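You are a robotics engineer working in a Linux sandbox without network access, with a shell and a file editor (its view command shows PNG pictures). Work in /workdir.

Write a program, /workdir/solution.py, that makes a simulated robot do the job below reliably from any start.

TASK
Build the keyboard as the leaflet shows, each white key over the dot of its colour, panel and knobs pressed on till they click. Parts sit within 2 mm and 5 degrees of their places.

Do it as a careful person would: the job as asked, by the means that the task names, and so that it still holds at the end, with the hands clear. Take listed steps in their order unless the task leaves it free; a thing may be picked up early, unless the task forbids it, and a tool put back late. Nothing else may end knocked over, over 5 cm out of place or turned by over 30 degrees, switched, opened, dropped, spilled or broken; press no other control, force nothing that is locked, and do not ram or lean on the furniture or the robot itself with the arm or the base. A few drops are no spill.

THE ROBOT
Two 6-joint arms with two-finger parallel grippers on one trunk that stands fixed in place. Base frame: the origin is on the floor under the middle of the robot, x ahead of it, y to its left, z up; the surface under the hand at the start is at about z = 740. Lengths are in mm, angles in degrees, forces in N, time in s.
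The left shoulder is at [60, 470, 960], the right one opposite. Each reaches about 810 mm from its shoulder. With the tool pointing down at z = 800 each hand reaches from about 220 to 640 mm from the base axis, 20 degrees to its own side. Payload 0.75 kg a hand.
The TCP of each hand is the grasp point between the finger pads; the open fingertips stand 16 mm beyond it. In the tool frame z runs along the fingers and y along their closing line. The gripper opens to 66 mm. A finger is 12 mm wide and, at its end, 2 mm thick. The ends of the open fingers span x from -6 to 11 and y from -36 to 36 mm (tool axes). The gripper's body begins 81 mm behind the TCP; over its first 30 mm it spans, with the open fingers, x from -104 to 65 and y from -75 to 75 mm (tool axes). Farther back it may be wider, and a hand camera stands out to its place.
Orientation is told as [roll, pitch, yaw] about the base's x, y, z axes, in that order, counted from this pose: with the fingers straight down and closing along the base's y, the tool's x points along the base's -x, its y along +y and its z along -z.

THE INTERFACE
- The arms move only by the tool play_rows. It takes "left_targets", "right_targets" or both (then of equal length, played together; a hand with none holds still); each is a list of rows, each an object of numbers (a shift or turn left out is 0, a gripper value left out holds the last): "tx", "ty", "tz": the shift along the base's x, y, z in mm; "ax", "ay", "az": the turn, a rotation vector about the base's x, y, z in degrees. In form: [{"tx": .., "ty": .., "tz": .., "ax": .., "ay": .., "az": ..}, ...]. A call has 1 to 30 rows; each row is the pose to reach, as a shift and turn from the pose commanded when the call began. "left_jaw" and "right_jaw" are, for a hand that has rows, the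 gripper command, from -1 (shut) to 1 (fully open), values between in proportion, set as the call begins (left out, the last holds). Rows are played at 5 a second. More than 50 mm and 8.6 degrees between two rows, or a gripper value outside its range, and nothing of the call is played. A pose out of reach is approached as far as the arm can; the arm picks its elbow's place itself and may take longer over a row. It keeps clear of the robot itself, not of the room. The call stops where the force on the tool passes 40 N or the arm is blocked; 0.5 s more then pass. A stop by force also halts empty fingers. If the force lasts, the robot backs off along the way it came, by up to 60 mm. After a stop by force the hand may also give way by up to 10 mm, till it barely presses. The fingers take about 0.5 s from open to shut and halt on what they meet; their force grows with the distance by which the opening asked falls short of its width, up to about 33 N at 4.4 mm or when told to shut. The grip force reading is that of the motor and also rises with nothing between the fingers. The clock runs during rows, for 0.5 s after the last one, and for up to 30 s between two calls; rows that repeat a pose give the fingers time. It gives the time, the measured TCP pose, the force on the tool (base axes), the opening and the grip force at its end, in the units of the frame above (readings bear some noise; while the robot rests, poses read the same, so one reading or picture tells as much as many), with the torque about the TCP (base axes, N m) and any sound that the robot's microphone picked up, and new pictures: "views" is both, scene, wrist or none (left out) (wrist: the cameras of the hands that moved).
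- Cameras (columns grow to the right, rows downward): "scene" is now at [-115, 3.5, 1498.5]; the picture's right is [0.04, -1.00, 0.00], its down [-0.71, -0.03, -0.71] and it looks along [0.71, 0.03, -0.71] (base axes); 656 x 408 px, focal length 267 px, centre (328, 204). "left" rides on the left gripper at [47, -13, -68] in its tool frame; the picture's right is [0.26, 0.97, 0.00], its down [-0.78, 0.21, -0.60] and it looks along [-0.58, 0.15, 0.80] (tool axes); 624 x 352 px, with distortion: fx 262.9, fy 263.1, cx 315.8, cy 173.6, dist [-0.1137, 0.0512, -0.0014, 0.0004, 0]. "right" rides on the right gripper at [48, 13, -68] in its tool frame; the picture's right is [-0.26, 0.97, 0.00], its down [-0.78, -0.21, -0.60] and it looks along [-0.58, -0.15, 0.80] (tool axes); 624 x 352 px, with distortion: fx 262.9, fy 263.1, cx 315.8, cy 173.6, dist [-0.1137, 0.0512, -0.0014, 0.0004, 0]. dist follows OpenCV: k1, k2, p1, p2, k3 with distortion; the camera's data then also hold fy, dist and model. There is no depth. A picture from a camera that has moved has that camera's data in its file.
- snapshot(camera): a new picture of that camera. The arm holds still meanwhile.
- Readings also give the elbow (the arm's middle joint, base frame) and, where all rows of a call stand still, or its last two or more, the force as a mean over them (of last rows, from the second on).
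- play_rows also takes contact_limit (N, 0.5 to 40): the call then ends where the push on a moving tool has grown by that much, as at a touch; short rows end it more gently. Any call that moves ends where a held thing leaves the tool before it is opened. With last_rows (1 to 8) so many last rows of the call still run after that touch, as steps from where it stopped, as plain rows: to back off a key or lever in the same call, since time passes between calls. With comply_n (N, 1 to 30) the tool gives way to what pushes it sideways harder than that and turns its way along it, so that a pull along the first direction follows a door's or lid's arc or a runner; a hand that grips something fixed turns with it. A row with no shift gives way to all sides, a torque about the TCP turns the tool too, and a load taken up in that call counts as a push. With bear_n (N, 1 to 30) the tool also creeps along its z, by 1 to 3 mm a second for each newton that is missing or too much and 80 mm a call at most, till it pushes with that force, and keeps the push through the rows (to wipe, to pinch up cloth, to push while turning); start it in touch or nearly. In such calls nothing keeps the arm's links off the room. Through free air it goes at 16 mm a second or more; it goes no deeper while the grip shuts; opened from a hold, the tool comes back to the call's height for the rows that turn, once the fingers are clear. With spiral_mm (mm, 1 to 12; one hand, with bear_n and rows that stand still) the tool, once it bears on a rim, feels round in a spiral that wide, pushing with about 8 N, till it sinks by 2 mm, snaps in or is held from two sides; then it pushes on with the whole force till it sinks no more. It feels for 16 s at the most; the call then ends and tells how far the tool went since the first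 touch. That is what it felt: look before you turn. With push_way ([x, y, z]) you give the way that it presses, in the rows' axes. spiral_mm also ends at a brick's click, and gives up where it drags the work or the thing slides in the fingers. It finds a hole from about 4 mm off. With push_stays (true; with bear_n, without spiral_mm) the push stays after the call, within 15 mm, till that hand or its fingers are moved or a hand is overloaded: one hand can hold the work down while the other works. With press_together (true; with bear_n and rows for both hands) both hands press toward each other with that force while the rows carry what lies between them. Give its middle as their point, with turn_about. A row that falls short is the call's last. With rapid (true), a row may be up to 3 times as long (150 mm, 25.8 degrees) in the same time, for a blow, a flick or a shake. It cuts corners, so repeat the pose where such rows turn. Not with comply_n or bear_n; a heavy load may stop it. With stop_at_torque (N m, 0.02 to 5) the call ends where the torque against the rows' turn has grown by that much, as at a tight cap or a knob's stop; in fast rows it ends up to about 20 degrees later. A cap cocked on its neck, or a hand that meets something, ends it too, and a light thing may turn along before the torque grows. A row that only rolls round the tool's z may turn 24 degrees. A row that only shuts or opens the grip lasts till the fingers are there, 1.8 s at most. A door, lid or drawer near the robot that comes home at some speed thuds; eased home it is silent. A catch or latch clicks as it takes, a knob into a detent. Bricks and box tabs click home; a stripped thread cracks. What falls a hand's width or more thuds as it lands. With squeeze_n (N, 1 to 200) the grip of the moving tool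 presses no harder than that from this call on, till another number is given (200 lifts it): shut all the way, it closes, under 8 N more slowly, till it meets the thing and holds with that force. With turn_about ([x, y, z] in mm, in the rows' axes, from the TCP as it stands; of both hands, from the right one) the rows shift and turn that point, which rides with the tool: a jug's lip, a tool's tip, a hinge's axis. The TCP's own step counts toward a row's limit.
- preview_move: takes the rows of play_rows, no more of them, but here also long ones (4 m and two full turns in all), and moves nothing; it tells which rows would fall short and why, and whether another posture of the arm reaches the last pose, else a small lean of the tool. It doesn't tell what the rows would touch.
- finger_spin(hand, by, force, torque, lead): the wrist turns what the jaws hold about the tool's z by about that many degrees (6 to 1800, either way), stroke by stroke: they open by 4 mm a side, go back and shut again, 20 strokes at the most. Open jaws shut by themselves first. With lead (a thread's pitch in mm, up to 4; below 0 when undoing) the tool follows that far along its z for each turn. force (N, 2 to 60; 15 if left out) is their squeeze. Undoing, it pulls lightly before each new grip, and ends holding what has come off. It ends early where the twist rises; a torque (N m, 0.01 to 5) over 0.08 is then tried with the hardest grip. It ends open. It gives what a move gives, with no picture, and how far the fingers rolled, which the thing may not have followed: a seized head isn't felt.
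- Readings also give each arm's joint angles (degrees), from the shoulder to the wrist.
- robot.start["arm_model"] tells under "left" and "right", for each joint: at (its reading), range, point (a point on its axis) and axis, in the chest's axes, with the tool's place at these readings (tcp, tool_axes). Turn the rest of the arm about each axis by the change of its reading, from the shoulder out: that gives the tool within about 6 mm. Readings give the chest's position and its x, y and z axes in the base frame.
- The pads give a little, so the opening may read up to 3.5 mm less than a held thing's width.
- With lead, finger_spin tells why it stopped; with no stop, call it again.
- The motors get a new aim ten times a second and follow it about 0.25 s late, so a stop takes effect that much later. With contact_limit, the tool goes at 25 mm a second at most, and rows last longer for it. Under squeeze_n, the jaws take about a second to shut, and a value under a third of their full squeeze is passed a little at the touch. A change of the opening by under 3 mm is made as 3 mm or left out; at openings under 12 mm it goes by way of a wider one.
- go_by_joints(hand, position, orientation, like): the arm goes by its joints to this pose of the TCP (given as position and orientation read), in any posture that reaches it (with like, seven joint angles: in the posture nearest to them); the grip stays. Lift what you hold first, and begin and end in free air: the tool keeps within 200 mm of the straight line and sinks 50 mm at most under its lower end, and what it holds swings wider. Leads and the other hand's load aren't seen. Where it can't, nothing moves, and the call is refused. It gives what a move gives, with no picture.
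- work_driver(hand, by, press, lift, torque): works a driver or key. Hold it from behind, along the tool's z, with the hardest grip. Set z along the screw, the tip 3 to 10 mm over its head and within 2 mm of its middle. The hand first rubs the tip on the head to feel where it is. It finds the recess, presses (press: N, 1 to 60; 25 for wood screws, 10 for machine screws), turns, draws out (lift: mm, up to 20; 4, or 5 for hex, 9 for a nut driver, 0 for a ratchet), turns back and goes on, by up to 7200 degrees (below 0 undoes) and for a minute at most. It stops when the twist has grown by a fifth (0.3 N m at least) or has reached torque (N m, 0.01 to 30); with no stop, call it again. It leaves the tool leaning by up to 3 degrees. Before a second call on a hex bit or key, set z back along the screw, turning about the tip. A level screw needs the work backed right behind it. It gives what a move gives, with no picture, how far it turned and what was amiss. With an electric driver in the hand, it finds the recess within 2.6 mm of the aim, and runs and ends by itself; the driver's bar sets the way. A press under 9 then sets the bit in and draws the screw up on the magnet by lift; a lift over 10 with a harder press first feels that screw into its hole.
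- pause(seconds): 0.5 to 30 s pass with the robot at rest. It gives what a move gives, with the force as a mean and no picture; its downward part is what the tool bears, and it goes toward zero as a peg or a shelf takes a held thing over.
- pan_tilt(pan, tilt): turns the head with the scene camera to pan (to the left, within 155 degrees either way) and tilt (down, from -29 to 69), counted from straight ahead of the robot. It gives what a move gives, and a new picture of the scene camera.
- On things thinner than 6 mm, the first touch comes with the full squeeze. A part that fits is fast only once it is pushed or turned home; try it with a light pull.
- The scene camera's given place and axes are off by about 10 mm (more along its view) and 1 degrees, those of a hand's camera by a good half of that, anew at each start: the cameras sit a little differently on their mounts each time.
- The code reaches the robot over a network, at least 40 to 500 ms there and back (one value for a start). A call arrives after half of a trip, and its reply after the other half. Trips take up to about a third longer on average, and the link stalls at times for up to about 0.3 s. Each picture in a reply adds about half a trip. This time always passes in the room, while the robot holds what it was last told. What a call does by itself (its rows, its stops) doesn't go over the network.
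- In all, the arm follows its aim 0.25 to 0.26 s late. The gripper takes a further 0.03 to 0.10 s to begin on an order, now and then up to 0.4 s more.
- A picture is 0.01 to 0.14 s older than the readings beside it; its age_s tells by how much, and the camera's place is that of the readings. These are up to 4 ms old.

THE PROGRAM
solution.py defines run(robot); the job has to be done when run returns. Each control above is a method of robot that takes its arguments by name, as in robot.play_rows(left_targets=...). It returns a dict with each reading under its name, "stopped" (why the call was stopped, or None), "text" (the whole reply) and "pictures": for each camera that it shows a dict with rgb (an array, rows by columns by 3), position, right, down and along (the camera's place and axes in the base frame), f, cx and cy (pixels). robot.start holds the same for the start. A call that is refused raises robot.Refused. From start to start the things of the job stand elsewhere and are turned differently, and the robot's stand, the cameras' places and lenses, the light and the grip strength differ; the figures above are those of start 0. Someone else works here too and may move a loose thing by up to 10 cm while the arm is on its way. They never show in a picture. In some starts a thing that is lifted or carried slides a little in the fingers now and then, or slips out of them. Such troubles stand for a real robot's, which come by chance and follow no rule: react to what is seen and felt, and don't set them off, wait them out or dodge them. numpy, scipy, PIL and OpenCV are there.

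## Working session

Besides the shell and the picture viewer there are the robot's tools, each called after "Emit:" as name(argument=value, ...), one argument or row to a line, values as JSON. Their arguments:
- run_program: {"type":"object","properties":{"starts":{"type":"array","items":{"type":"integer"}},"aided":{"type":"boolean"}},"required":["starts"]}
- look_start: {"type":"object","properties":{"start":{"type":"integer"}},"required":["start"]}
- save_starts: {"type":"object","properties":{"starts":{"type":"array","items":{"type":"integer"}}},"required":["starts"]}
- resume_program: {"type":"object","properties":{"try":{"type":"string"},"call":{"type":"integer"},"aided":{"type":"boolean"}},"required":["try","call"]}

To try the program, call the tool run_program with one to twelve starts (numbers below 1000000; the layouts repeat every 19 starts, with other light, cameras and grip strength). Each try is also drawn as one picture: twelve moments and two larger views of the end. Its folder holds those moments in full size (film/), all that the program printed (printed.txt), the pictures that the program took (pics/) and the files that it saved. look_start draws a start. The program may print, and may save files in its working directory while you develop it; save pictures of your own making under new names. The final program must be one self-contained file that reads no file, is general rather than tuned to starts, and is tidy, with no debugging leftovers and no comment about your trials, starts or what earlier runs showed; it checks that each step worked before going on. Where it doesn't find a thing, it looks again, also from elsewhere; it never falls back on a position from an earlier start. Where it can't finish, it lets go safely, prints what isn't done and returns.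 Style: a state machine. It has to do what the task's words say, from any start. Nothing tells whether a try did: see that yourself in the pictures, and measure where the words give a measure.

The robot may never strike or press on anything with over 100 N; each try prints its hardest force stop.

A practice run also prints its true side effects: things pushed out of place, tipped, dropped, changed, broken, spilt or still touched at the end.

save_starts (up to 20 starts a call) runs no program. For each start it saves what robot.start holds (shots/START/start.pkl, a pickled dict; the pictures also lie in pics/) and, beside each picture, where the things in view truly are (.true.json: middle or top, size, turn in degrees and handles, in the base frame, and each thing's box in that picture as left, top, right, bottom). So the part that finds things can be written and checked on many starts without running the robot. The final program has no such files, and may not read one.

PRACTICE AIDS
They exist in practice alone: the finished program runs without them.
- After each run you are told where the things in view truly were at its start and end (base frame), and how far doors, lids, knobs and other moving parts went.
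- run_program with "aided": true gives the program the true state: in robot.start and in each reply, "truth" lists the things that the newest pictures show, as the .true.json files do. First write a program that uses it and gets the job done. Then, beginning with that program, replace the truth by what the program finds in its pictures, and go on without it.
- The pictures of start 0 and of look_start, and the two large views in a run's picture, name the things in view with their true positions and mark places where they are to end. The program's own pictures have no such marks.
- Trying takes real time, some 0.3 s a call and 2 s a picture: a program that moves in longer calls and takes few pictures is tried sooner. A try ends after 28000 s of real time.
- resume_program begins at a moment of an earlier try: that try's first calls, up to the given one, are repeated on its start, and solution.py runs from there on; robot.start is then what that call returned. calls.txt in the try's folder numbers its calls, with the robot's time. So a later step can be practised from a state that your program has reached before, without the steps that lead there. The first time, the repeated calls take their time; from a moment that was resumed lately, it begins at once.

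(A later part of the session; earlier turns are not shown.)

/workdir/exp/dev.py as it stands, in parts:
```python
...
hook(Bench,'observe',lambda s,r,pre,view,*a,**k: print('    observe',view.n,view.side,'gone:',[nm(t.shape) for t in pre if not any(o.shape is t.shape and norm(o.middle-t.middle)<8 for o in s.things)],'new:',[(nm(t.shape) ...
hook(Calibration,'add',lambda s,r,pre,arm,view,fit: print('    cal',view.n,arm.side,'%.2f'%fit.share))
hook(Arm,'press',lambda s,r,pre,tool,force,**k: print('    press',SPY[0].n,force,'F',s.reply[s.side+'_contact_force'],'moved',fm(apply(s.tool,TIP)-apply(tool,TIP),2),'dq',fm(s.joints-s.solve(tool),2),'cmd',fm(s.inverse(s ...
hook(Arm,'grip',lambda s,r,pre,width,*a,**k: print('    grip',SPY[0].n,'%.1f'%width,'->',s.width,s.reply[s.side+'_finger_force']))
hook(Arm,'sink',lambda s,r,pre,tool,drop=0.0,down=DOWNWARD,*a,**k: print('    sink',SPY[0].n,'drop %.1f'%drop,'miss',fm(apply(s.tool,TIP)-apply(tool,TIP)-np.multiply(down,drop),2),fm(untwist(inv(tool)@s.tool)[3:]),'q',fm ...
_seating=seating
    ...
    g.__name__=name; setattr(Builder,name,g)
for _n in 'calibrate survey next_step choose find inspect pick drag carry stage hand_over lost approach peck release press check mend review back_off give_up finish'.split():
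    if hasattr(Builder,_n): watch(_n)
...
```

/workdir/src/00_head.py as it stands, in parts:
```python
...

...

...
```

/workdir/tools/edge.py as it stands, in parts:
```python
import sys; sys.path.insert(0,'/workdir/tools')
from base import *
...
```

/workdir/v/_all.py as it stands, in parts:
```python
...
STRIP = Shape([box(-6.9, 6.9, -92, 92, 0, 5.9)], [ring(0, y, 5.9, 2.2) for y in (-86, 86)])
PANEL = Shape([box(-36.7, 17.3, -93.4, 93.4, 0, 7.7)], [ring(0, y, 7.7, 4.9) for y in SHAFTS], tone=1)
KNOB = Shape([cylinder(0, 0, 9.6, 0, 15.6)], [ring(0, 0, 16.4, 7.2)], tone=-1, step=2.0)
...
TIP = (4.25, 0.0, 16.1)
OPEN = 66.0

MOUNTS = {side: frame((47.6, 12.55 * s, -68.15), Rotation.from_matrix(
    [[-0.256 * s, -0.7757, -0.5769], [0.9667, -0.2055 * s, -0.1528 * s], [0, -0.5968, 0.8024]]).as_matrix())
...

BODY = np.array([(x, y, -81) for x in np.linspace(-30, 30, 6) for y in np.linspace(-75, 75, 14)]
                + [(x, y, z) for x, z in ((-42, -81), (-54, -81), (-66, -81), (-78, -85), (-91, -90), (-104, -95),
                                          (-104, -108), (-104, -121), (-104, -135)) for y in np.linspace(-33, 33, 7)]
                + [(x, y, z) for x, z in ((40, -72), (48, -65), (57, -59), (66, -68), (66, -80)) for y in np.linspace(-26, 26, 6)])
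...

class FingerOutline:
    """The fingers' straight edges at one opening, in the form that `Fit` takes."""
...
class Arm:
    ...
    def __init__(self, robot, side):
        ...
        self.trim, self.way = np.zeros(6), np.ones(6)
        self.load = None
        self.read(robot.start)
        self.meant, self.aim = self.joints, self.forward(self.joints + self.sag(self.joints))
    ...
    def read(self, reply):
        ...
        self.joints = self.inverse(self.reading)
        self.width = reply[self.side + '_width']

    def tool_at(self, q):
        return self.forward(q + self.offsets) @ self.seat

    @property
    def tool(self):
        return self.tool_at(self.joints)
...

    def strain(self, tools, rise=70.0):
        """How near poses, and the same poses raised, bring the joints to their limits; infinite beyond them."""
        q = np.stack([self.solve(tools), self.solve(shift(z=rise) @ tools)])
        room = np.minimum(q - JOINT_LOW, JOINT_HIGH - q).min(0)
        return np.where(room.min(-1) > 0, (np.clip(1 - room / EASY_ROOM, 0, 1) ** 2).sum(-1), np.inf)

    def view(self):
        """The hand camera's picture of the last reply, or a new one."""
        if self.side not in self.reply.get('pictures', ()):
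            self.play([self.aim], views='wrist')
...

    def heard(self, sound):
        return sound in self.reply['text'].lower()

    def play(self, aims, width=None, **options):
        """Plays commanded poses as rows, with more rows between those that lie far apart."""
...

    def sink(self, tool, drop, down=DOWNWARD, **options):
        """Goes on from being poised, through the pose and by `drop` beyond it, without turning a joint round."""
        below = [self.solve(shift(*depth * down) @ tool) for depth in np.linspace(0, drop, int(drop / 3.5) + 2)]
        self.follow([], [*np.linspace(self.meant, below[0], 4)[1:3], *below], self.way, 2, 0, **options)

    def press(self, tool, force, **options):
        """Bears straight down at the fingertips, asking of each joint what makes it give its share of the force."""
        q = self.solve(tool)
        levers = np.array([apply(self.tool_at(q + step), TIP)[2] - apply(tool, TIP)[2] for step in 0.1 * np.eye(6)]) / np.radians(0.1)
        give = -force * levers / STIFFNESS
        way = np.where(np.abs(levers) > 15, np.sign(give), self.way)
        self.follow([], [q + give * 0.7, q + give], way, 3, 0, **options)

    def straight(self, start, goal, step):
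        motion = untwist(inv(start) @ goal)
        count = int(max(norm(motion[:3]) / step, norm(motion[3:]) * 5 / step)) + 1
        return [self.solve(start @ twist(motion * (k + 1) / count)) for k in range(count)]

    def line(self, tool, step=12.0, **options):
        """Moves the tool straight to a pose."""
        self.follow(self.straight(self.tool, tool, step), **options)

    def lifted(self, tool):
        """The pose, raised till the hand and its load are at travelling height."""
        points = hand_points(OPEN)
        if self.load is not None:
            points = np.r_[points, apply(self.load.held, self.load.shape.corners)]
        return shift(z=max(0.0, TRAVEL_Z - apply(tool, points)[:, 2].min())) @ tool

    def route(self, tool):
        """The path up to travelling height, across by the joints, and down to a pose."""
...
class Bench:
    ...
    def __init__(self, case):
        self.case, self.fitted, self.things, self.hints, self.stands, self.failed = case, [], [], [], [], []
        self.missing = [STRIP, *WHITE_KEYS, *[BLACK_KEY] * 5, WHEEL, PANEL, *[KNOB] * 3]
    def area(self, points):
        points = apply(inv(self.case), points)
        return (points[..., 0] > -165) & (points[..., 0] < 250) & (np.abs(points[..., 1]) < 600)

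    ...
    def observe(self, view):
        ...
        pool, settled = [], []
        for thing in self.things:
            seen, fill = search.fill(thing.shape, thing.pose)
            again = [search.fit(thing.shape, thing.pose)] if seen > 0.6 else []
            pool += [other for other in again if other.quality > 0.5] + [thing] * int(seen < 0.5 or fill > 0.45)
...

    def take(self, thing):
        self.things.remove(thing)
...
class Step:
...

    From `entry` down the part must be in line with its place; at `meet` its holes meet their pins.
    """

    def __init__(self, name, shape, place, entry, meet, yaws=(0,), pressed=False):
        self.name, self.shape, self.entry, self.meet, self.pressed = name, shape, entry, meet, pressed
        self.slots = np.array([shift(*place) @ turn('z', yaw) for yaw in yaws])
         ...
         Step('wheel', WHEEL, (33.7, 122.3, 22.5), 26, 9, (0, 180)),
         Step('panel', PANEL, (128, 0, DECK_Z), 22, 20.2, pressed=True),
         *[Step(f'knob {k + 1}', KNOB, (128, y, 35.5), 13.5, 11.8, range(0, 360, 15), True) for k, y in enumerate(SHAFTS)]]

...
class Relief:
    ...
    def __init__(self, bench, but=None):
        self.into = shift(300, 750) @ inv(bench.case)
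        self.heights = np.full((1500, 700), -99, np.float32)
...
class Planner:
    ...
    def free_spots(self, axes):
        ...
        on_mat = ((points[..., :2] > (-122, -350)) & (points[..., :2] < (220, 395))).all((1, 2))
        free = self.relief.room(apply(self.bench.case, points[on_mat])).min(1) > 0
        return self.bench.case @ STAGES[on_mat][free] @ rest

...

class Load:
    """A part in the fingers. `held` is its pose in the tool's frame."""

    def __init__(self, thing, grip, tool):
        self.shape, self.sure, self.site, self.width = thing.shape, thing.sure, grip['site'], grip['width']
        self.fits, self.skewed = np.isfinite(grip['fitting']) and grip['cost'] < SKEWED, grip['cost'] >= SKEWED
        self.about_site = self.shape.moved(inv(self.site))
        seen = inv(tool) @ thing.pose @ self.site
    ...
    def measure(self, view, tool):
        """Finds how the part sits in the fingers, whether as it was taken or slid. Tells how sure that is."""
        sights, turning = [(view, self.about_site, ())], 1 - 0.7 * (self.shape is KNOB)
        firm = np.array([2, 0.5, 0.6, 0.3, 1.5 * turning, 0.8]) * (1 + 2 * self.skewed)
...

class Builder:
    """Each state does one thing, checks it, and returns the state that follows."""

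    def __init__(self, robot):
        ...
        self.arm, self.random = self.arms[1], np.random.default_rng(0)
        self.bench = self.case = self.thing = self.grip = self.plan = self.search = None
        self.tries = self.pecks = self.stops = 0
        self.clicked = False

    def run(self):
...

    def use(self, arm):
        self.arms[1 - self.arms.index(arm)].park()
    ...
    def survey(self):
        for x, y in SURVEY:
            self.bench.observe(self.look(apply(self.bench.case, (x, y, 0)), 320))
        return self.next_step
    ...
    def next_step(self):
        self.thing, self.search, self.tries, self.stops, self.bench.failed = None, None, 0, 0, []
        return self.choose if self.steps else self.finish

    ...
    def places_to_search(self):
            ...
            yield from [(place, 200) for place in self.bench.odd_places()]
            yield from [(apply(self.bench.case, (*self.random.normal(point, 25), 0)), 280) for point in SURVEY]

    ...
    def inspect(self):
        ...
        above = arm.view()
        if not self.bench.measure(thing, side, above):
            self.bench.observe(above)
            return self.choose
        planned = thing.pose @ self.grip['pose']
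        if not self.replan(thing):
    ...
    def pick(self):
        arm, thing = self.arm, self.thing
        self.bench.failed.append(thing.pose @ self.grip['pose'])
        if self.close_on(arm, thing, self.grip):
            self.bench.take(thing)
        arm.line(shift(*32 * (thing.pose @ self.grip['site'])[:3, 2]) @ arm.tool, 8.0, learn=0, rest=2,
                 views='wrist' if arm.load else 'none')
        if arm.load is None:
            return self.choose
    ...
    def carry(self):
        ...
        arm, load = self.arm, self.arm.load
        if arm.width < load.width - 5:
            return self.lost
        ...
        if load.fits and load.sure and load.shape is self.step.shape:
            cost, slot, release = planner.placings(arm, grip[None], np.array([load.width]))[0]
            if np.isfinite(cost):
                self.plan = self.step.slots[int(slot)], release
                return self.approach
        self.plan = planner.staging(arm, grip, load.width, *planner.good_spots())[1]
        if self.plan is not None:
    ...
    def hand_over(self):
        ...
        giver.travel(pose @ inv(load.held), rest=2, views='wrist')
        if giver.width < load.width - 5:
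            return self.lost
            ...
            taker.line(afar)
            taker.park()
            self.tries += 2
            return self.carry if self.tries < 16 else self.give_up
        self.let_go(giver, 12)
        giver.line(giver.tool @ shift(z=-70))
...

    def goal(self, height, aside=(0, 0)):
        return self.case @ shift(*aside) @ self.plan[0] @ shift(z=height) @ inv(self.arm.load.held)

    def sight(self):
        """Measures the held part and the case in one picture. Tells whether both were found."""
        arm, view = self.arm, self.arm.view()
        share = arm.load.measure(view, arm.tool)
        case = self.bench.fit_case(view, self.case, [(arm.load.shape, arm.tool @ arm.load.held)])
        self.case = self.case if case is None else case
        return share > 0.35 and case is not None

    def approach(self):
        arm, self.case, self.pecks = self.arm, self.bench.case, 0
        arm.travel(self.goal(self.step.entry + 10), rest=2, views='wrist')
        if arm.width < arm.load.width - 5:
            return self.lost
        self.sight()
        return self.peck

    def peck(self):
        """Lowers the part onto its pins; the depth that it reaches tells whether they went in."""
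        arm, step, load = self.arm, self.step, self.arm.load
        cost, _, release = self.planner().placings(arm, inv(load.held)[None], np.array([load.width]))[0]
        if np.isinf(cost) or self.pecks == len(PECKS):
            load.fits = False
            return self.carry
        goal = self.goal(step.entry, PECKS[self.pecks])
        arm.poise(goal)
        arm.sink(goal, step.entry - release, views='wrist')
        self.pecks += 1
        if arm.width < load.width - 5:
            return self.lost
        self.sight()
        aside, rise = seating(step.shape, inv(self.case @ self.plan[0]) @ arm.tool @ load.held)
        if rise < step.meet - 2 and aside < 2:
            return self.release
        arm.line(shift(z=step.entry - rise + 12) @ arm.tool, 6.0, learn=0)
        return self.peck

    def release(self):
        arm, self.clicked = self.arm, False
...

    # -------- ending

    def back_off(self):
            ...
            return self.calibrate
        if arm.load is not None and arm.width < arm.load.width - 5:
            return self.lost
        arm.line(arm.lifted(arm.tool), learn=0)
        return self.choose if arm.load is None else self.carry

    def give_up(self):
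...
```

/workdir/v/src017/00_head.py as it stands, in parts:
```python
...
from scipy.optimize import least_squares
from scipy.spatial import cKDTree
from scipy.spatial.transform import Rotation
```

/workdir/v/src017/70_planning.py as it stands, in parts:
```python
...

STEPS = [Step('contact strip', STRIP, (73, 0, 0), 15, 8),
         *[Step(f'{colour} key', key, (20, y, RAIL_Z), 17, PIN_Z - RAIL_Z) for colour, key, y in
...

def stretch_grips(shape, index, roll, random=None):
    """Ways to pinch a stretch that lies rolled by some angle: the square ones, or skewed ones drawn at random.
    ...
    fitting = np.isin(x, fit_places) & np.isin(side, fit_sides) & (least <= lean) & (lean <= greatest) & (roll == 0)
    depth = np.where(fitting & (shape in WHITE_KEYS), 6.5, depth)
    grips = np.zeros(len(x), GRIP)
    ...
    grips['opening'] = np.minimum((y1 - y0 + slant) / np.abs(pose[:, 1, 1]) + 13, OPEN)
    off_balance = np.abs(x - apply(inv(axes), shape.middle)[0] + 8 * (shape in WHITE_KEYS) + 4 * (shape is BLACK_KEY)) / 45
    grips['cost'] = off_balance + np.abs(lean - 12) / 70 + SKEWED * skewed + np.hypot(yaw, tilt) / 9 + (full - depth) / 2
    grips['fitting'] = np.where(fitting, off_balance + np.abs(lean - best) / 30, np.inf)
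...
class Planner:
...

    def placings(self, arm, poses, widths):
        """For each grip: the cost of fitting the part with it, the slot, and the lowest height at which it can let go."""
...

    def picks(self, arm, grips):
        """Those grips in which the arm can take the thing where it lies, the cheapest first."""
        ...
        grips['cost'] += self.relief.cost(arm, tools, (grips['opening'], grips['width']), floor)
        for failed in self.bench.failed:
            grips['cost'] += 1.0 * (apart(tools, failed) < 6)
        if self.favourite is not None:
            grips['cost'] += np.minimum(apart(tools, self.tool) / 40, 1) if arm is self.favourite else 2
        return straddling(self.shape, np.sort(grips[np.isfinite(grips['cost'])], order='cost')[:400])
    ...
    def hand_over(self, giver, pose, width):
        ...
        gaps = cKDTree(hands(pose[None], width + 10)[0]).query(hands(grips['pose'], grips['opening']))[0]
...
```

```bash
cd /workdir && python3 - <<'E'
import pickle
L=pickle.load(open('runs/017_start17/log.pkl','rb'))
for n in (142,143,144,145):
    r=L['calls'][n][2]; print(n,{k:v for k,v in r.items() if k not in('pictures',) and not k.startswith('left')})
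E
python3 tools/brief.py 017_start17 136 150; cat runs/017_start17/printed.txt | tail -30
```

```text
142 {'stopped': None, 'text': "t: 398.0\nleft_position: [426.3, 570.9, 957.5]\nleft_orientation: [6.7, -0.4, -64.7]\nleft_contact_force: [-0.1, 0.7, 1.0]\nleft_mean force: [0.34, -0.16, 0.0]\nleft_ft_torque: [0.03, 0.01, 0.0]\nleft_width: 66.1\nleft_finger_force: 0.1\nleft_joint angles: [-14.9, 2.8, 0.0, 106.8, -1.0, 63.7, -79.2]\nleft_elbow: [131.8, 489.0, 1256.9]\nright_position: [564.1, -53.9, 809.4]\nright_orientation: [3.6, 25.7, -118.2]\nright_contact_force: [16.8, 14.8, 20.0]\nright_mean force: [15.96, 15.72, 19.28]\nright_ft_torque: [0.41, -0.21, -0.09]\nright_width: 0.0\nright_finger_force: 22.0\nright_joint angles: [37.4, 56.3, 0.0, 50.7, 9.4, 48.3, 151.7]\nright_elbow: [284.9, -298.1, 1077.1]\nright joints allow a turn about the tool's z of: [20.0, -320.0]\nchest position: [-0.3, 0.0, 960.1]\nchest axes: [[1.0, 0.0, 0.0002], [0.0, 1.0, -0.0003], [-0.0002, 0.0003, 1.0]]\nhead pan, tilt: [-0.4, 54.2]", 't': 398.0, 'right_position': [564.1, -53.9, 809.4], 'right_orientation': [3.6, 25.7, -118.2], 'right_contact_force': [16.8, 14.8, 20.0], 'right_mean force': [15.96, 15.72, 19.28], 'right_ft_torque': [0.41, -0.21, -0.09], 'right_width': 0.0, 'right_finger_force': 22.0, 'right_joint angles': [37.4, 56.3, 0.0, 50.7, 9.4, 48.3, 151.7], 'right_elbow': [284.9, -298.1, 1077.1], "right joints allow a turn about the tool's z of": [20.0, -320.0], 'chest position': [-0.3, 0.0, 960.1], 'chest axes': [[1.0, 0.0, 0.0002], [0.0, 1.0, -0.0003], [-0.0002, 0.0003, 1.0]], 'head pan, tilt': [-0.4, 54.2]}
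143 {'stopped': None, 'text': "t: 399.7\nleft_position: [426.3, 570.9, 957.5]\nleft_orientation: [6.7, -0.4, -64.7]\nleft_contact_force: [-0.7, -0.3, 0.5]\nleft_mean force: [-0.09, -0.14, -0.22]\nleft_ft_torque: [-0.01, 0.0, 0.0]\nleft_width: 66.1\nleft_finger_force: 0.0\nleft_joint angles: [-14.9, 2.8, 0.0, 106.8, -1.0, 63.7, -79.2]\nleft_elbow: [131.8, 489.0, 1256.9]\nright_position: [563.1, -55.2, 808.6]\nright_orientation: [4.5, 24.8, -117.1]\nright_contact_force: [17.0, 17.7, 26.1]\nright_mean force: [16.24, 17.36, 25.6]\nright_ft_torque: [0.6, -0.29, -0.08]\nright_width: 0.0\nright_finger_force: 21.6\nright_joint angles: [37.6, 56.3, 0.0, 50.8, 8.2, 48.7, 151.7]\nright_elbow: [283.9, -296.9, 1077.0]\nright joints allow a turn about the tool's z of: [20.0, -320.0]\nchest position: [-0.4, 0.1, 960.1]\nchest axes: [[1.0, 0.0, 0.0002], [0.0, 1.0, -0.0004], [-0.0002, 0.0004, 1.0]]\nhead pan, tilt: [-0.4, 54.2]\nheard: snap", 't': 399.7, 'right_position': [563.1, -55.2, 808.6], 'right_orientation': [4.5, 24.8, -117.1], 'right_contact_force': [17.0, 17.7, 26.1], 'right_mean force': [16.24, 17.36, 25.6], 'right_ft_torque': [0.6, -0.29, -0.08], 'right_width': 0.0, 'right_finger_force': 21.6, 'right_joint angles': [37.6, 56.3, 0.0, 50.8, 8.2, 48.7, 151.7], 'right_elbow': [283.9, -296.9, 1077.0], "right joints allow a turn about the tool's z of": [20.0, -320.0], 'chest position': [-0.4, 0.1, 960.1], 'chest axes': [[1.0, 0.0, 0.0002], [0.0, 1.0, -0.0004], [-0.0002, 0.0004, 1.0]], 'head pan, tilt': [-0.4, 54.2], 'heard': 'snap'}
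144 {'stopped': 'stopped in row 3 (right hand): the force on the tool passed its limit at 40 N (the readings are from after the stop); the commanded pose is now the measured one', 'text': "t: 400.9\nleft_position: [426.3, 570.8, 957.5]\nleft_orientation: [6.7, -0.4, -64.7]\nleft_contact_force: [-0.8, 0.5, 0.1]\nleft_ft_torque: [-0.03, -0.01, -0.01]\nleft_width: 66.1\nleft_finger_force: 0.0\nleft_joint angles: [-14.9, 2.8, 0.0, 106.8, -1.0, 63.7, -79.2]\nleft_elbow: [131.8, 489.0, 1256.9]\nright_position: [562.8, -56.3, 810.0]\nright_orientation: [4.7, 24.7, -117.0]\nright_contact_force: [-1.7, -1.2, 0.1]\nright_ft_torque: [0.02, -0.08, -0.01]\nright_width: 0.0\nright_finger_force: 0.1\nright_joint angles: [37.6, 55.9, 0.0, 51.1, 8.0, 48.8, 151.6]\nright_elbow: [282.9, -298.0, 1078.9]\nright joints allow a turn about the tool's z of: [20.0, -320.0]\nchest position: [-0.2, -0.2, 960.1]\nchest axes: [[1.0, -0.0001, 0.0], [0.0001, 1.0, 0.0], [0.0, 0.0, 1.0]]\nhead pan, tilt: [-0.4, 54.2]\nstops so far: 1, the hardest at 40 N\nstopped in row 3 (right hand): the force on the tool passed its limit at 40 N (the readings are from after the stop); the commanded pose is now the measured one", 't': 400.9, 'right_position': [562.8, -56.3, 810.0], 'right_orientation': [4.7, 24.7, -117.0], 'right_contact_force': [-1.7, -1.2, 0.1], 'right_ft_torque': [0.02, -0.08, -0.01], 'right_width': 0.0, 'right_finger_force': 0.1, 'right_joint angles': [37.6, 55.9, 0.0, 51.1, 8.0, 48.8, 151.6], 'right_elbow': [282.9, -298.0, 1078.9], "right joints allow a turn about the tool's z of": [20.0, -320.0], 'chest position': [-0.2, -0.2, 960.1], 'chest axes': [[1.0, -0.0001, 0.0], [0.0001, 1.0, 0.0], [0.0, 0.0, 1.0]], 'head pan, tilt': [-0.4, 54.2], 'stops so far': '1, the hardest at 40 N', 'stopped in row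 3 (right hand)': 'the force on the tool passed its limit at 40 N (the readings are from after the stop); the commanded pose is now the measured one'}
145 {'stopped': None, 'text': "t: 402.4\nleft_position: [426.3, 570.9, 957.5]\nleft_orientation: [6.7, -0.4, -64.7]\nleft_contact_force: [-0.1, 0.9, -0.2]\nleft_ft_torque: [0.01, 0.01, -0.02]\nleft_width: 66.1\nleft_finger_force: 0.0\nleft_joint angles: [-14.9, 2.8, 0.0, 106.8, -1.0, 63.7, -79.2]\nleft_elbow: [131.8, 489.0, 1256.9]\nright_position: [561.0, -57.9, 838.6]\nright_orientation: [4.6, 24.1, -117.4]\nright_contact_force: [-1.3, -1.7, -3.2]\nright_ft_torque: [0.09, -0.1, -0.01]\nright_width: 0.0\nright_finger_force: 0.1\nright_joint angles: [37.7, 53.4, 0.0, 50.2, 7.1, 52.6, 153.0]\nright_elbow: [278.9, -301.0, 1091.1]\nright joints allow a turn about the tool's z of: [20.0, -320.0]\nchest position: [-0.2, -0.2, 960.1]\nchest axes: [[1.0, 0.0, 0.0], [0.0, 1.0, 0.0], [0.0, 0.0, 1.0]]\nhead pan, tilt: [-0.4, 54.2]\nstops so far: 1, the hardest at 40 N", 't': 402.4, 'right_position': [561.0, -57.9, 838.6], 'right_orientation': [4.6, 24.1, -117.4], 'right_contact_force': [-1.3, -1.7, -3.2], 'right_ft_torque': [0.09, -0.1, -0.01], 'right_width': 0.0, 'right_finger_force': 0.1, 'right_joint angles': [37.7, 53.4, 0.0, 50.2, 7.1, 52.6, 153.0], 'right_elbow': [278.9, -301.0, 1091.1], "right joints allow a turn about the tool's z of": [20.0, -320.0], 'chest position': [-0.2, -0.2, 960.1], 'chest axes': [[1.0, 0.0, 0.0], [0.0, 1.0, 0.0], [0.0, 0.0, 1.0]], 'head pan, tilt': [-0.4, 54.2], 'stops so far': '1, the hardest at 40 N'}
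PRESS 137 t=386 right panel
 sink 139 drop 20.2 miss [1.12 1.09 4.55] [-0.1 0.4 -0.1] q [37 56 51 12 48 152] F [1.2, 0.1, 6.3]
 press 140 6 F [2.0, 3.1, 12.6] moved [-0.59 -0.88 -0.15] dq [0.11 -0.11 0.10 -0.66 0.17 -0.45] cmd [0.02 2.29 0.83 -0.79 0.83 0.28]
 press 141 12 F [3.6, 4.6, 13.8] moved [-1.68 -1.64 -0.29] dq [0.35 -0.23 0.16 -1.75 0.46 -0.15] cmd [-0.22 3.27 1.35 -1.03 1.36 -0.01]
 press 142 18 F [16.8, 14.8, 20.0] moved [-2.11 -1.93 -0.63] dq [0.51 -0.30 0.28 -2.41 0.44 -0.49] cmd [-0.38 4.20 1.82 -1.70 2.20 0.33]
 !! 143 heard: snap
 press 143 24 F [17.0, 17.7, 26.1] moved [-3.29 -3.40 -1.70] dq [0.72 -0.28 0.16 -3.57 1.03 -0.58] cmd [-0.59 5.03 2.52 -1.88 2.43 0.42]
 !! 144 stopped in row 3 (right hand): the force on the tool passed its limit at 40 N (the readings are from after the stop); the commanded pose is now the measured one
stopped: stopped in row 3 (right hand): the force on the tool passed its limit at 40 N (the readings are from after the stop); the commanded pose is now the measured one
BACK_OFF 144 t=401 right panel
CHOOSE 145 t=402 right panel
FIND 145 t=402 right panel
 observe 146 right gone: [] new: []
 observe 147 right gone: [] new: []
 observe 149 left gone: [] new: []
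 observe 150 left gone: [] new: []
 observe 151 left gone: [] new: []
 observe 153 right gone: [] new: [('strip', 0.83)]
 observe 154 right gone: [] new: []
 observe 155 right gone: [] new: []
 observe 156 right gone: [] new: []
 observe 157 right gone: [] new: []
 observe 158 right gone: [] new: []
 observe 159 right gone: [] new: []
 observe 160 right gone: [] new: [('pink?', 0.52)]
 observe 161 right gone: [] new: [('yellow?', 0.6)]
 observe 162 right gone: [] new: []
 observe 164 left gone: [] new: []
 observe 165 left gone: ['black'] new: []
 observe 166 left gone: [] new: []
 observe 167 left gone: [] new: [('black', 0.78)]
 observe 168 left gone: [] new: []
 observe 169 left gone: [] new: []
 observe 170 left gone: [] new: []
 observe 171 left gone: [] new: []
 observe 173 right gone: [] new: []
 observe 174 right gone: [] new: []
 observe 176 left gone: [] new: []
 observe 177 left gone: [] new: []
 observe 178 left gone: [] new: []
 observe 179 left gone: [] new: []
 observe 181 right gone: [] new: []
 observe 182 right gone: [] new: []
 observe 183 right gone: [] new: []
 observe 184 right gone: [] new: []
 observe 185 right gone: [] new: []
 observe 186 right gone: [] new: [('red?', 0.55)]
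 observe 187 right gone: [] new: []
 observe 189 left gone: [] new: []
 observe 190 left gone: [] new: []
 observe 191 left gone: [] new: []
 observe 192 left gone: [] new: []
 observe 193 left gone: [] new: []
 observe 194 left gone: [] new: []
```

```bash
cd /workdir && cat > /tmp/e1.py <<'E'
import sys; sys.path.insert(0,'/workdir/tools')
from ed import *
sub('src/00_head.py','from scipy.spatial import cKDTree','from scipy.spatial import ConvexHull, cKDTree')
# arm
sub(A,'''OPEN = 66.0
''','''OPEN = 66.0
HEEL, PLATFORM_EDGE = (-104.0, 0.0, -95.0), (125.0, 755.0)
''')
sub(A,'''

BODY = np.array''','''FINGER_PLANES = [ConvexHull(hull).equations for hull in FINGER_HULLS]
BODY = np.array''')
sub(A,'''class FingerOutline:''','''def finger_gap(points, width):
    """How far points in the tool's frame lie outside the fingers."""
    points = np.stack([points[..., 0], np.abs(points[..., 1]) - width / 2, points[..., 2]], -1)
    return np.min([(points @ planes[:, :3].T + planes[:, 3]).max(-1) for planes in FINGER_PLANES], 0)


class FingerOutline:''')
sub(A,'''        self.load = None
        self.read''','''        self.load, self.clicks = None, 0
        self.read''')
sub(A,'''        self.width = reply[self.side + '_width']
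''','''        self.width = reply[self.side + '_width']
        self.clicks += any(sound in str(reply.get('heard')) for sound in ('snap', 'click'))

    @property
    def holding(self):
        return self.load is not None and self.width > self.load.width - 5
''')
cut(A,'''    def strain(self''','''    def view(self)''','''    def strain(self, tools, rise=70.0):
        """How near poses, and the same poses raised, bring the joints to their limits or the hand to the robot's platform."""
        q = np.stack([self.solve(tools), self.solve(shift(z=rise) @ tools)])
        room = np.minimum(q - JOINT_LOW, JOINT_HIGH - q).min(0)
        gap = norm(np.maximum((tools[..., :3, :3] @ HEEL + tools[..., :3, 3])[..., ::2] - PLATFORM_EDGE, 0))
        strain = (np.clip(1 - room / EASY_ROOM, 0, 1) ** 2).sum(-1) + np.clip((130 - gap) / 25, 0, 1) ** 2
        return np.where((room.min(-1) > 0) & (gap > 104), strain, np.inf)

''')
cut(A,'''    def heard(self''','''    def play(self''','')
cut(A,'''    def sink(self''','''    def straight(self''','''    def sink(self, tool, drop, down=DOWNWARD, **options):
        """Goes on from being poised, through the pose and by `drop` beyond it, without turning a joint round.

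        It aims a little short, then makes up for what the readings lack. Tells by how much it stays short.
        """
        def lag():
            return drop - (apply(self.tool, TIP) - apply(tool, TIP)) @ down

        below = [self.solve(shift(*depth * down) @ tool) for depth in np.linspace(0, drop - 0.8, int(drop / 3.5) + 2)]
        self.follow([], [*np.linspace(self.meant, below[0], 4)[1:3], *below], self.way, 2, 0)
        self.deepen(np.clip(lag(), 0, 3.5) * (lag() < 6), down, **options)
        return lag()

    def deepen(self, depth, down=DOWNWARD, **options):
        tool = self.tool_at(self.meant)
        below = [self.solve(shift(*step * down) @ tool) for step in np.linspace(0, depth, int(depth / 3.5) + 2)[1:]]
        self.follow([], below, self.way, 1, 0, **options)

    def press(self, tool, force):
        """Bears straight down at the fingertips, asking of each joint what makes it give its share of the force.

        Most of the shoulder's slack is left out, since taking it up would read as a force.
        """
        q = self.solve(tool)
        levers = np.array([apply(self.tool_at(q + step), TIP)[2] - apply(tool, TIP)[2] for step in 0.1 * np.eye(6)]) / np.radians(0.1)
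        give = -force * levers / STIFFNESS
        way = np.where(np.abs(levers) > 15, np.sign(give), np.sign(self.way)) * (1, 0.3, 1, 1, 1, 1)
        self.follow([], [q + give * 0.8, q + give], way, 2, 0)

''')
# parts
sub(K,'''PANEL = Shape([box(-36.7, 17.3, -93.4, 93.4, 0, 7.7)], [ring(0, y, 7.7, 4.9) for y in SHAFTS], tone=1)''',
'''STRIP_CLOSE_UP = Shape(STRIP.solids, [ring(0, y, 5.9, 2.2) for y in (-86, 86)] + [ring(0, 12.75 * k, 8.55, 2.7) for k in range(-6, 7)])
PANEL = Shape([box(-36.7, 17.3, -93.4, 93.4, 0, 7.7)], [ring(0, y, 7.7, 4.6) for y in SHAFTS], tone=1)''')
# finding
sub(F,'* (shape is BLACK_KEY)\n','* (shape in (BLACK_KEY, PANEL))\n')
# planning
sub(P,"STRIP, (73, 0, 0), 15, 8)","STRIP, (73, 0, 0), 24, 8)")
sub(P,"depth = np.where(fitting & (shape in WHITE_KEYS), 6.5, depth)","depth = np.where(fitting & (shape in WHITE_KEYS), 5.8 if shape is WHITE_KEYS[-1] else 6.5, depth)")
cut(P,'''    def placings(self''','''    def picks(self''','''    def placings(self, arm, poses, widths, slots, engaged=3.4):
        """For each grip: the cost of fitting the part with it, the slot, and the lowest height at which it can let go.

        By then the pins must be in by the depth `engaged`.
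        """
        best = np.full((len(poses), 3), np.inf)
        for height in np.arange(1.5, max(self.step.meet - engaged, 2), 0.5):
            for k, slot in enumerate(slots):
                tools = self.bench.case @ slot @ shift(z=height) @ poses
                costs = self.relief.cost(arm, tools, (widths, np.minimum(widths + 7, OPEN)), MAT_LEVEL) + height / 10 + 0.3 * (k > 0)
                better = costs < best[:, 0]
                best[better] = np.c_[costs, np.full((len(poses), 2), (k, height))][better]
            if np.isfinite(best[:, 0]).all() or self.shape is KNOB:
                break
        return best

    def placing(self, arm, slots):
        """The same for the part as the arm holds it."""
        return self.placings(arm, inv(arm.load.held)[None], np.array([arm.load.width]), slots, 2.2)[0]

    def shunned(self, arm, grips):
        """What it costs that grips resemble some which have failed."""
        return sum(1.5 * np.exp(-apart(grips['pose'], pose) / 15) for other, pose in self.bench.failed if other is arm)

    @functools.cached_property
    def fitting(self):
        """Each arm with the grips in which it can fit the part, and their costs."""
        found = []
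        for arm in self.arms:
            grips = self.upright[np.isfinite(self.upright['fitting'])]
            grips['cost'] = grips['fitting'] + self.placings(arm, grips['pose'], grips['width'], self.step.slots)[:, 0]
            grips['cost'] += self.shunned(arm, grips)
            found.append((arm, grips[np.isfinite(grips['cost'])]))
        return found

''')
sub(P,'''floor)
        for failed in self.bench.failed:
            grips['cost'] += 1.0 * (apart(tools, failed) < 6)
''','''floor) + self.shunned(arm, grips)
''')
sub(P,'''        gaps = cKDTree(hands(pose[None], width + 10)[0]).query(hands(grips['pose'], grips['opening']))[0]
        grips = grips[(gaps > 4 + 2.5 * HAND_MARGIN).all(1)]
''','''        grips = grips[[hands_clear(pose, width, grip) for grip in grips]]
        grips['cost'] += self.shunned(taker, grips)
''')
sub(P,'''def stretch_grips(''','''def hands_clear(pose, width, grip):
    """Whether a second hand can come to a grip and shut, and the first, which holds at this pose and width, can leave."""
    up = grip['site'][:3, 2]
    pairs = [(pose, width, shift(*back * up) @ grip['pose'], grip['opening']) for back in (0, 12, 30)]
    pairs += [(pose @ shift(z=-back), opening, grip['pose'], grip['width']) for back, opening in ((0, width), (0, width + 12), (20, width + 12))]
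    for first, first_width, second, second_width in pairs:
        ones, others = apply(inv(second) @ first, hand_points(first_width)), apply(inv(first) @ second, hand_points(second_width))
        if min(finger_gap(ones, second_width).min(), finger_gap(others, first_width).min()) < 6:
            return False
        if (cKDTree(ones).query(hand_points(second_width))[0] < 4 + 2.5 * HAND_MARGIN).any():
            return False
    return True


def stretch_grips(''')
sub(P,'''        if offers:
            return min(offers, key=lambda offer: offer[0])
''','''        direct = min(offers, key=lambda offer: offer[0], default=(np.inf, None, None))
        if direct[0] < 4 + (favourite is not None):
            return direct
''')
sub(P,'''            best = min(offers, key=lambda offer: offer[0], default=(np.inf, None, None))
''','''            best = min([direct, *offers], key=lambda offer: offer[0])
''')
E
python3 /tmp/e1.py && grep -n "def first_grip" -A 26 src/70_planning.py
```

```text
308:    def first_grip(self, favourite=None, tool=None):
309-        """The cost, the arm and the grip with which to take the thing up. An arm that is at a pose already is favoured."""
310-        self.favourite, self.tool, level = favourite, tool, self.thing.pose[2, 2] > 0.7
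311-        offers = []
312-        if level and self.thing.sure:
313-            offers = [(picks[0]['cost'], arm, picks[0]) for arm, grips in self.fitting for picks in [self.picks(arm, grips)] if len(picks)]
314-        direct = min(offers, key=lambda offer: offer[0], default=(np.inf, None, None))
315-        if direct[0] < 4 + (favourite is not None):
316-            return direct
317-        picks = [self.picks(arm, grips_from_above(self.shape, self.thing.pose)) for arm in self.arms]
318-        ways = [(30, lambda arm, grip: 5 + self.staging(arm, grip['pose'], grip['width'], *self.good_spots())[0])] * int(level)
319-        ways += [(6, lambda arm, grip: 15 + self.hand_over(arm, grip['pose'], grip['width'])[0])]
320-        if not any(map(len, picks)):
321-            picks, ways = self.skewed_picks(), []
322-        for count, way in ways + [(1, lambda arm, grip: 25)]:
323-            offers = [(grip['cost'] + way(arm, grip), arm, grip) for arm, grips in zip(self.arms, picks)
324-                      for grip in [*grips[:count], *grips[count::len(grips) // count + 1]]]
325-            best = min([direct, *offers], key=lambda offer: offer[0])
326-            if np.isfinite(best[0]):
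327-                break
328-        return best
329-
```

```bash
cd /workdir && cat > /tmp/e2.py <<'E'
import sys; sys.path.insert(0,'/workdir/tools')
from ed import *
cut(B,'PECKS = ','\n\n\nclass Load','''PECKS = [(0, 0), (0, 0), (0.8, 0), (-0.8, 0), (0, 0.6), (0, -0.6), (1.6, 0), (-1.6, 0)]
# How far a part may sit from where it was pinched: along, across and in depth, then turned about these.
PLAY = {STRIP: (2, 0.2, 1.1, 0.1, 0.6, 0.8), WHEEL: (2, 0.2, 0.1, 0.1, 0.06, 0.8), KNOB: (2, 0.2, 0.6, 0.3, 0.45, 0.8)}''')
sub(B,'self.about_site = self.shape.moved(inv(self.site))','self.about_site = (STRIP_CLOSE_UP if self.shape is STRIP else self.shape).moved(inv(self.site))')
cut(B,"        sights, turning = ","\n\nclass Builder",'''        sights, wider = [(view, self.about_site, ())], 1 + 4 * self.skewed
        firm = np.array(PLAY.get(self.shape, (2, 0.2, 0.6, 0.3, 1.5, 0.8))) * (wider if not self.skewed else (3, 7, 3, 3, 3, 3))
        loose = np.maximum(firm, (8, 0, 2.5, 0, 2.5 if self.shape is KNOB else 8, 0))
        best = max((best_fit(sights, tool @ guess, firm, firm * 0.6, 6) for guess in self.guesses), key=lambda fit: fit.merit)
        if best.share < 0.75 or best.ends < 0.6:
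            latest = best_fit(sights, tool @ self.held @ self.site, firm, firm * 0.6, 4)
            slid = best_fit(sights, tool @ self.guesses[0], loose, loose * 0.6, 16)
            best = max(((best, 1), (latest, 0.92), (slid, 0.83 * (slid.share > 0.45))), key=lambda pair: pair[0].merit * pair[1])[0]
        self.fit = best
        if best.share > 0.35:
            self.held = inv(tool) @ best.pose @ inv(self.site)
        return best.share
''')
sub(B,"sights, wider = [(view, self.about_site, ())], 1 + 4 * self.skewed","sights = [(view, self.about_site, ())]")
sub(B,"firm = np.array(PLAY.get(self.shape, (2, 0.2, 0.6, 0.3, 1.5, 0.8))) * (wider if not self.skewed else (3, 7, 3, 3, 3, 3))",
 "firm = np.array((6, 1.5, 2, 1, 4, 2.5) if self.skewed else PLAY.get(self.shape, (2, 0.2, 0.6, 0.3, 1.5, 0.8)))")
sub(B,'''        self.tries = self.pecks = self.stops = 0
        self.clicked = False
''','''        self.tries = self.pecks = self.presses = self.stops = self.clicks = 0
        self.placed = False
''')
sub(B,'''    def use(self, arm):''','''    @property
    def clicked(self):
        return sum(arm.clicks for arm in self.arms) > self.clicks

    def use(self, arm):''')
sub(B,'''        self.thing, self.search, self.tries, self.stops, self.bench.failed = None, None, 0, 0, []
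''','''        self.thing, self.search, self.placed, self.bench.failed = None, None, False, []
        self.tries = self.stops = 0
''')
sub(B,'''        self.bench.failed.append(thing.pose @ self.grip['pose'])
        if self.close_on(arm, thing, self.grip):
            self.bench.take(thing)
''','''        if self.close_on(arm, thing, self.grip):
            self.bench.take(thing)
        else:
            self.bench.failed.append((arm, self.grip['pose']))
''')
s=open(B).read()
s=s.replace('if arm.width < load.width - 5:','if not arm.holding:').replace('if giver.width < load.width - 5:','if not giver.holding:').replace('if arm.width < arm.load.width - 5:','if not arm.holding:')
open(B,'w').write(s)
sub(B,'''            cost, slot, release = planner.placings(arm, grip[None], np.array([load.width]))[0]
            if np.isfinite(cost):
                self.plan = self.step.slots[int(slot)], release
                return self.approach
''','''            cost, slot, _ = planner.placing(arm, self.step.slots)
            if np.isfinite(cost):
                self.slot = self.step.slots[int(slot)]
                return self.approach
            self.bench.failed.append((arm, grip))
''')
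sub(B,"self.bench = self.case = self.thing","self.bench = self.case = self.slot = self.thing")
sub(B,'''            taker.park()
            self.tries += 2
''','''            taker.park()
            self.bench.failed.append((taker, grip['pose']))
            self.tries += 2
''')
cut(B,'    def goal(self','    # -------- ending','''    def goal(self, height, aside=(0, 0)):
        """The tool's pose with the part over its slot, moved level by `aside` along and across the fingers."""
        tool = self.case @ self.slot @ shift(z=height) @ inv(self.arm.load.held)
        across = tool[:3, 1]
        return shift(*aside[0] * np.cross(across, DOWNWARD) + aside[1] * across) @ tool

    def sight(self):
        """Measures the held part and the case in one picture. Tells whether the case was found."""
        arm, view = self.arm, self.arm.view()
        arm.load.measure(view, arm.tool)
        case = self.bench.fit_case(view, self.case, [(arm.load.shape, arm.tool @ arm.load.held)])
        self.case = self.case if case is None else case
        return case is not None

    def approach(self):
        arm, self.case = self.arm, self.bench.case
        self.pecks, self.presses, self.clicks = 0, 0, sum(arm.clicks for arm in self.arms)
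        arm.travel(self.goal(self.step.entry + 10), rest=2, views='wrist')
        if not arm.holding:
            return self.lost
        return self.peck if self.sight() else self.relocate

    def relocate(self):
        """The case isn't where it was: it is looked for from higher up."""
        arm = self.arm
        self.tries += 2
        arm.line(shift(z=60) @ arm.tool, rest=2, views='wrist')
        view = arm.view()
        view.free[view.paint(np.zeros_like(view.free), arm.load.shape, arm.tool @ arm.load.held) > 0] = 0
        fit = fit_case_from_afar(view, self.bench.case)
        if fit.share > 0.35 and norm(untwist(inv(self.bench.case) @ fit.pose)) > 4:
            self.bench.move_case(fit.pose)
        else:
            self.bench.failed.append((arm, inv(arm.load.held)))
            arm.load.fits = False
        return self.carry

    def peck(self):
        """Lowers the part a little way onto its pins; the depth that it reaches tells whether they went in."""
        arm, step, load = self.arm, self.step, self.arm.load
        cost, _, release = self.planner().placing(arm, [self.slot])
        if np.isinf(cost) or self.pecks == len(PECKS):
            self.bench.failed.append((arm, inv(load.held)))
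            load.fits = False
            return self.carry
        goal, probe = self.goal(step.entry, PECKS[self.pecks]), max(release, step.meet - 4.5)
        arm.poise(goal)
        lag = arm.sink(goal, step.entry - probe, views='wrist')
        self.pecks += 1
        if not arm.holding:
            return self.lost
        self.sight()
        aside, rise = seating(step.shape, inv(self.case @ self.slot) @ arm.tool @ load.held)
        if lag < 2.5 and rise < (probe + step.meet) / 2 + 0.3 and aside < 2.5:
            arm.deepen(max(min(rise, probe + lag) - release, 0))
            return self.release
        arm.line(shift(z=step.entry - min(rise, probe + lag) + 10) @ arm.tool, 6.0, learn=0)
        return self.peck

    def release(self):
        arm = self.arm
        if self.step.shape is KNOB:
            self.bear(arm, self.step.forces)
        self.let_go(arm, 7)
        self.placed = True
        arm.line(shift(z=32) @ arm.tool, 8.0, learn=0)
        return self.press if self.step.forces and not self.clicked else self.check

    def bear(self, arm, forces):
        """Presses harder and harder till something clicks, then eases off."""
        try:
            for force in forces:
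                if not self.clicked:
                    arm.press(arm.tool, force)
        except Blocked:
            pass
        arm.press(arm.tool, 0)

    def press(self):
        """Presses the part home with the shut fingertips."""
        step, slot = self.step, self.case @ self.slot
        points = PRESS_POINTS.get(step.shape, [step.shape.middle[:2]])
        point = apply(slot, (*points[self.presses % len(points)], step.shape.high[2]))
        self.presses += 1
        leans = np.array([hand_axes(yaw, lean) for yaw in range(0, 360, 15) for lean in range(0, 43, 7)])
        tools, relief = shift(*point) @ leans @ shift(0.6, 0, -TIP[2]), Relief(self.bench)
        costs = [relief.cost(arm, shift(z=1) @ tools, [0], MAT_LEVEL) + 4 * (1 + tools[:, 2, 2]) + (arm is not self.arm)
                 + np.abs(arm.solve(tools) - arm.joints).max(1) / 150 + arm.solve(tools)[:, 1].clip(58) / 4 for arm in self.arms]
        which, k = np.unravel_index(np.argmin(costs), np.shape(costs))
        arm, above = self.arms[which], shift(z=step.meet) @ tools[k]
        self.use(arm)
        arm.poise(above, lead=arm.route(shift(z=20) @ above), width=0)
        arm.sink(above, step.meet)
        self.bear(arm, step.forces or (4,))
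        arm.line(shift(z=30) @ arm.tool, 8.0, learn=0)
        return self.press if step.forces and not self.clicked and self.presses % 3 else self.check

    def check(self):
        """Looks whether the part sits in its place: from where the hand is, and in doubt from other sides."""
        step, views = self.step, []
        self.arm.grip(OPEN, 3, views='wrist')
        for attempt in range(3):
            views.append(self.look(apply(self.case @ self.slot, step.shape.middle), 150, 30, whim=2) if attempt else self.arm.view())
            if self.bench.seated(views[-1], step.shape, self.slot, self.case) and (self.clicked or not step.forces or attempt):
                self.bench.install(step.shape, self.slot)
                print(self.steps.pop(0).name, 'is in its place')
                return self.next_step
        self.plan = views
        return self.mend

    def mend(self):
        """A part that stands high on its pins is pressed down; one that lies astray is taken up again."""
        step, slot = self.step, self.case @ self.slot
        sights = [(view, step.shape, self.bench.surroundings(self.case)) for view in self.plan]
        spread = freedom(step.shape, self.slot, 5, 8, 8, 5)
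        fit = best_fit(sights, shift(z=step.meet / 2) @ slot, spread, spread * 0.6, 30, (8, 5, 4, 3))
        aside, _ = seating(step.shape, inv(slot) @ fit.pose)
        if fit.share > 0.35 and aside < 2.5 and self.presses < (6 if step.forces else 1):
            return self.press
        self.placed, self.search = False, None
        self.thing = Thing(step.shape, fit.pose, fit.share)
        self.bench.things += [self.thing] * int(fit.share > 0.35)
        return self.choose

''')
sub(B,'''        if arm.load is not None and arm.width < arm.load.width - 5:
            return self.lost
        arm.line(arm.lifted(arm.tool), learn=0)
        return self.choose if arm.load is None else self.carry
''','''        if arm.load is not None and not arm.holding:
            return self.lost
        if self.grip is not None:
            self.bench.failed.append((arm, self.grip['pose']))
        arm.line(arm.lifted(arm.tool), learn=0)
        if self.placed:
            return self.check
        if arm.load is not None:
            return self.carry
        return self.choose if self.steps else self.finish
''')
sub(P,"yaws=(0,), pressed=False):","yaws=(0,), forces=()):")
sub(P,"self.entry, self.meet, self.pressed = name, shape, entry, meet, pressed","self.entry, self.meet, self.forces = name, shape, entry, meet, forces")
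sub(P,"22, 20.2, pressed=True)","24, 20.2, forces=(10, 16, 22, 27, 32))")
sub(P,"range(0, 360, 15), True)","range(0, 360, 15), (6, 11, 16, 22, 28))")
sub(P,"    From `entry` down the part must be in line with its place; at `meet` its holes meet their pins.\n","    From `entry` down the part must be in line with its place; at `meet` its holes meet their pins.\n    A part that has to click is pressed with the `forces` in turn.\n")
sub(F,'''    def take(self, thing):''','''    def seated(self, view, shape, slot, guess):
        """Whether a view shows a part in its slot, and no other pose nearby explains the view much better."""
        case = self.fit_case(view, guess, [(shape, guess @ slot)])
        if case is None:
            return False
        sights = [(view, shape, self.surroundings(case))]
        tight = best_fit(sights, case @ slot, freedom(shape, slot, 0.5, 0.4, 0.3, 0.4), 0.3, 3, (3, 2, 2))
        free = best_fit(sights, case @ slot, freedom(shape, slot, 2, 5, 3, 2), freedom(shape, slot, 1, 3, 1.5, 1), 10)
        self.verdict = tight.share, tight.count, free.merit / (tight.merit + 1e-6), seating(shape, inv(case @ slot) @ free.pose)
        return tight.share > 0.45 and (free.merit < 1.25 * tight.merit or max(seating(shape, inv(case @ slot) @ free.pose)) < 2)

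    def move_case(self, seen):
        motion = untwist(inv(self.case) @ seen)
        self.case = self.case @ shift(*motion[:2]) @ turn('z', motion[5])

    def holds(self, thing):
        """Whether a thing lies in or on the case."""
        return CASE_BASE.depth(apply(inv(self.case), thing.middle) * (1, 1, 0) - (0, 0, 5)) > 0

    def take(self, thing):''')
sub(F,'''        for thing in self.things:
            seen, fill = search.fill(thing.shape, thing.pose)
''','''        for thing in self.things:
            seen, fill = (0, 0) if self.holds(thing) else search.fill(thing.shape, thing.pose)
''')
sub(B,'''        if not self.bench.measure(thing, side, above):
''','''        if not self.bench.measure(thing, side, above):
            if self.bench.holds(thing):
                self.bench.things.remove(thing)
''')
# mat frame apart from the case
sub(F,"self.case, self.fitted, self.things, self.hints, self.stands, self.failed = case, [], [], [], [], []","self.case = self.mat = case\n        self.fitted, self.things, self.hints, self.stands, self.failed = [], [], [], [], []")
sub(F,"points = apply(inv(self.case), points)\n        return (points","points = apply(inv(self.mat), points)\n        return (points")
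sub(P,"self.into = shift(300, 750) @ inv(bench.case)","self.into = shift(300, 750) @ inv(bench.mat)")
sub(P,"free = self.relief.room(apply(self.bench.case, points[on_mat])).min(1) > 0\n        return self.bench.case @","free = self.relief.room(apply(self.bench.mat, points[on_mat])).min(1) > 0\n        return self.bench.mat @")
s=open(B).read()
s=s.replace("apply(self.bench.case, (x, y, 0)), 320","apply(self.bench.mat, (x, y, 0)), 320").replace("apply(self.bench.case, (*self.random","apply(self.bench.mat, (*self.random")
open(B,'w').write(s)
sub(D,"pick drag carry","pick drag relocate carry")
sub(D,"hook(Calibration,'add'","hook(Bench,'seated',lambda s,r,pre,view,*a,**k: print('    seated',view.n,r,getattr(s,'verdict',None) and '%.2f n%.0f x%.2f'%s.verdict[:3]),lambda s,*a,**k: setattr(s,'verdict',None))\nhook(Calibration,'add'")
sub(D,"print('    sink',SPY[0].n,'drop %.1f'%drop,","print('    sink',SPY[0].n,'drop %.1f lag %.1f'%(drop,r),")
E
python3 /tmp/e2.py && tools/build.sh && cat > tools/seat.py <<'E'
from replay import *
quiet()
for d in sys.argv[1:]:
    R=Run(d)
    for name,n,blob in R.states:
        if name not in('check','peck'): continue
        b,_=R.state(n,name); b.bench.mat=b.bench.case
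        nxt=next((s[1] for s in R.states if s[1]>n),None)
        ns=[v[0] for v in R.views if n<v[0]<=(nxt or 0)]
        if not ns: continue
        v=R.view(ns[-1]); slot=b.slot if getattr(b,'slot',None) is not None else b.plan[0]
        b.bench.verdict=None
        r=b.bench.seated(v,b.step.shape,slot,b.case); vd=b.bench.verdict
        if name=='check' or r: say(d[4:],v.n,name,b.step.name,r,vd and '%.2f n%.0f x%.2f %s'%(*vd[:3],fm(vd[3])))
E
cd tools && time python3 seat.py 017_start0 017_start14 017_start17 2>&1 | tail -50
```

```text
1899 solution.py
start0 52 check contact strip True 0.94 n97 x1.02 [ 1.5 -0.9]
start0 84 check red key True 0.94 n109 x1.01 [ 0.2 -0.1]
start0 96 check orange key True 0.90 n104 x1.01 [ 0.4 -0.2]
start0 117 peck yellow key True 0.93 n49 x1.05 [0.6 2.1]
start0 120 check yellow key True 0.93 n108 x1.00 [ 0.5 -0.1]
start0 141 check green key True 0.95 n110 x1.00 [ 0.4 -0.1]
start0 163 peck teal key True 0.94 n52 x1.06 [0.6 1.4]
start0 166 check teal key True 0.92 n108 x1.02 [ 0.6 -0.2]
start0 181 check blue key True 0.87 n101 x1.02 [ 0.3 -0.2]
start0 197 check purple key True 0.95 n111 x1.00 [ 0.6 -0.1]
start0 347 check pink key True 0.96 n110 x1.02 [0.8 0.9]
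start0 360 check black key 1 False 0.53 n68 x1.78 [ 2.5 28.7]
start0 384 check black key 2 False 0.64 n78 x1.29 [ 1.8 10.3]
start0 412 check black key 3 True 0.69 n82 x1.15 [1.5 6.1]
start14 44 check wheel False 0.32 n16 x1.28 [ 0.6 -2.9]
start14 80 check teal key True 0.93 n108 x1.01 [ 0.1 -0.3]
start14 95 check black key 1 False 0.45 n59 x1.87 [ 2.6 -5.2]
start14 105 peck black key 2 True 0.54 n45 x1.16 [0.9 2.8]
start14 108 check black key 2 False 0.42 n55 x2.80 [ 3.2 -9.1]
real	0m13.811s
user	0m13.980s
sys	0m0.108s
```

```bash
cd /workdir/tools && cat > t.py <<'E'
from replay import *
quiet(); ims=[]
for d,n in (('017_start0',360),('017_start0',384),('017_start0',412),('017_start14',95),('017_start14',108),('017_start14',44)):
    R=Run(d); b,_=R.state(n-1,'check'); v=R.view(n); slot=b.plan[0]; sh=b.step.shape
    case=b.bench.fit_case(v,b.case,[(sh,b.case@slot)])
    c=v.project(apply(case@slot,sh.middle))
    ims.append(show(v,[(sh,case@slot,b.bench.surroundings(case))],sc=2.5,gamma=.55,crop=(c[0]-90,max(c[1]-90,0),c[0]+90,max(c[1]-90,0)+180)))
montage(ims,3)
E
python3 t.py
```

```text
(no output)
```

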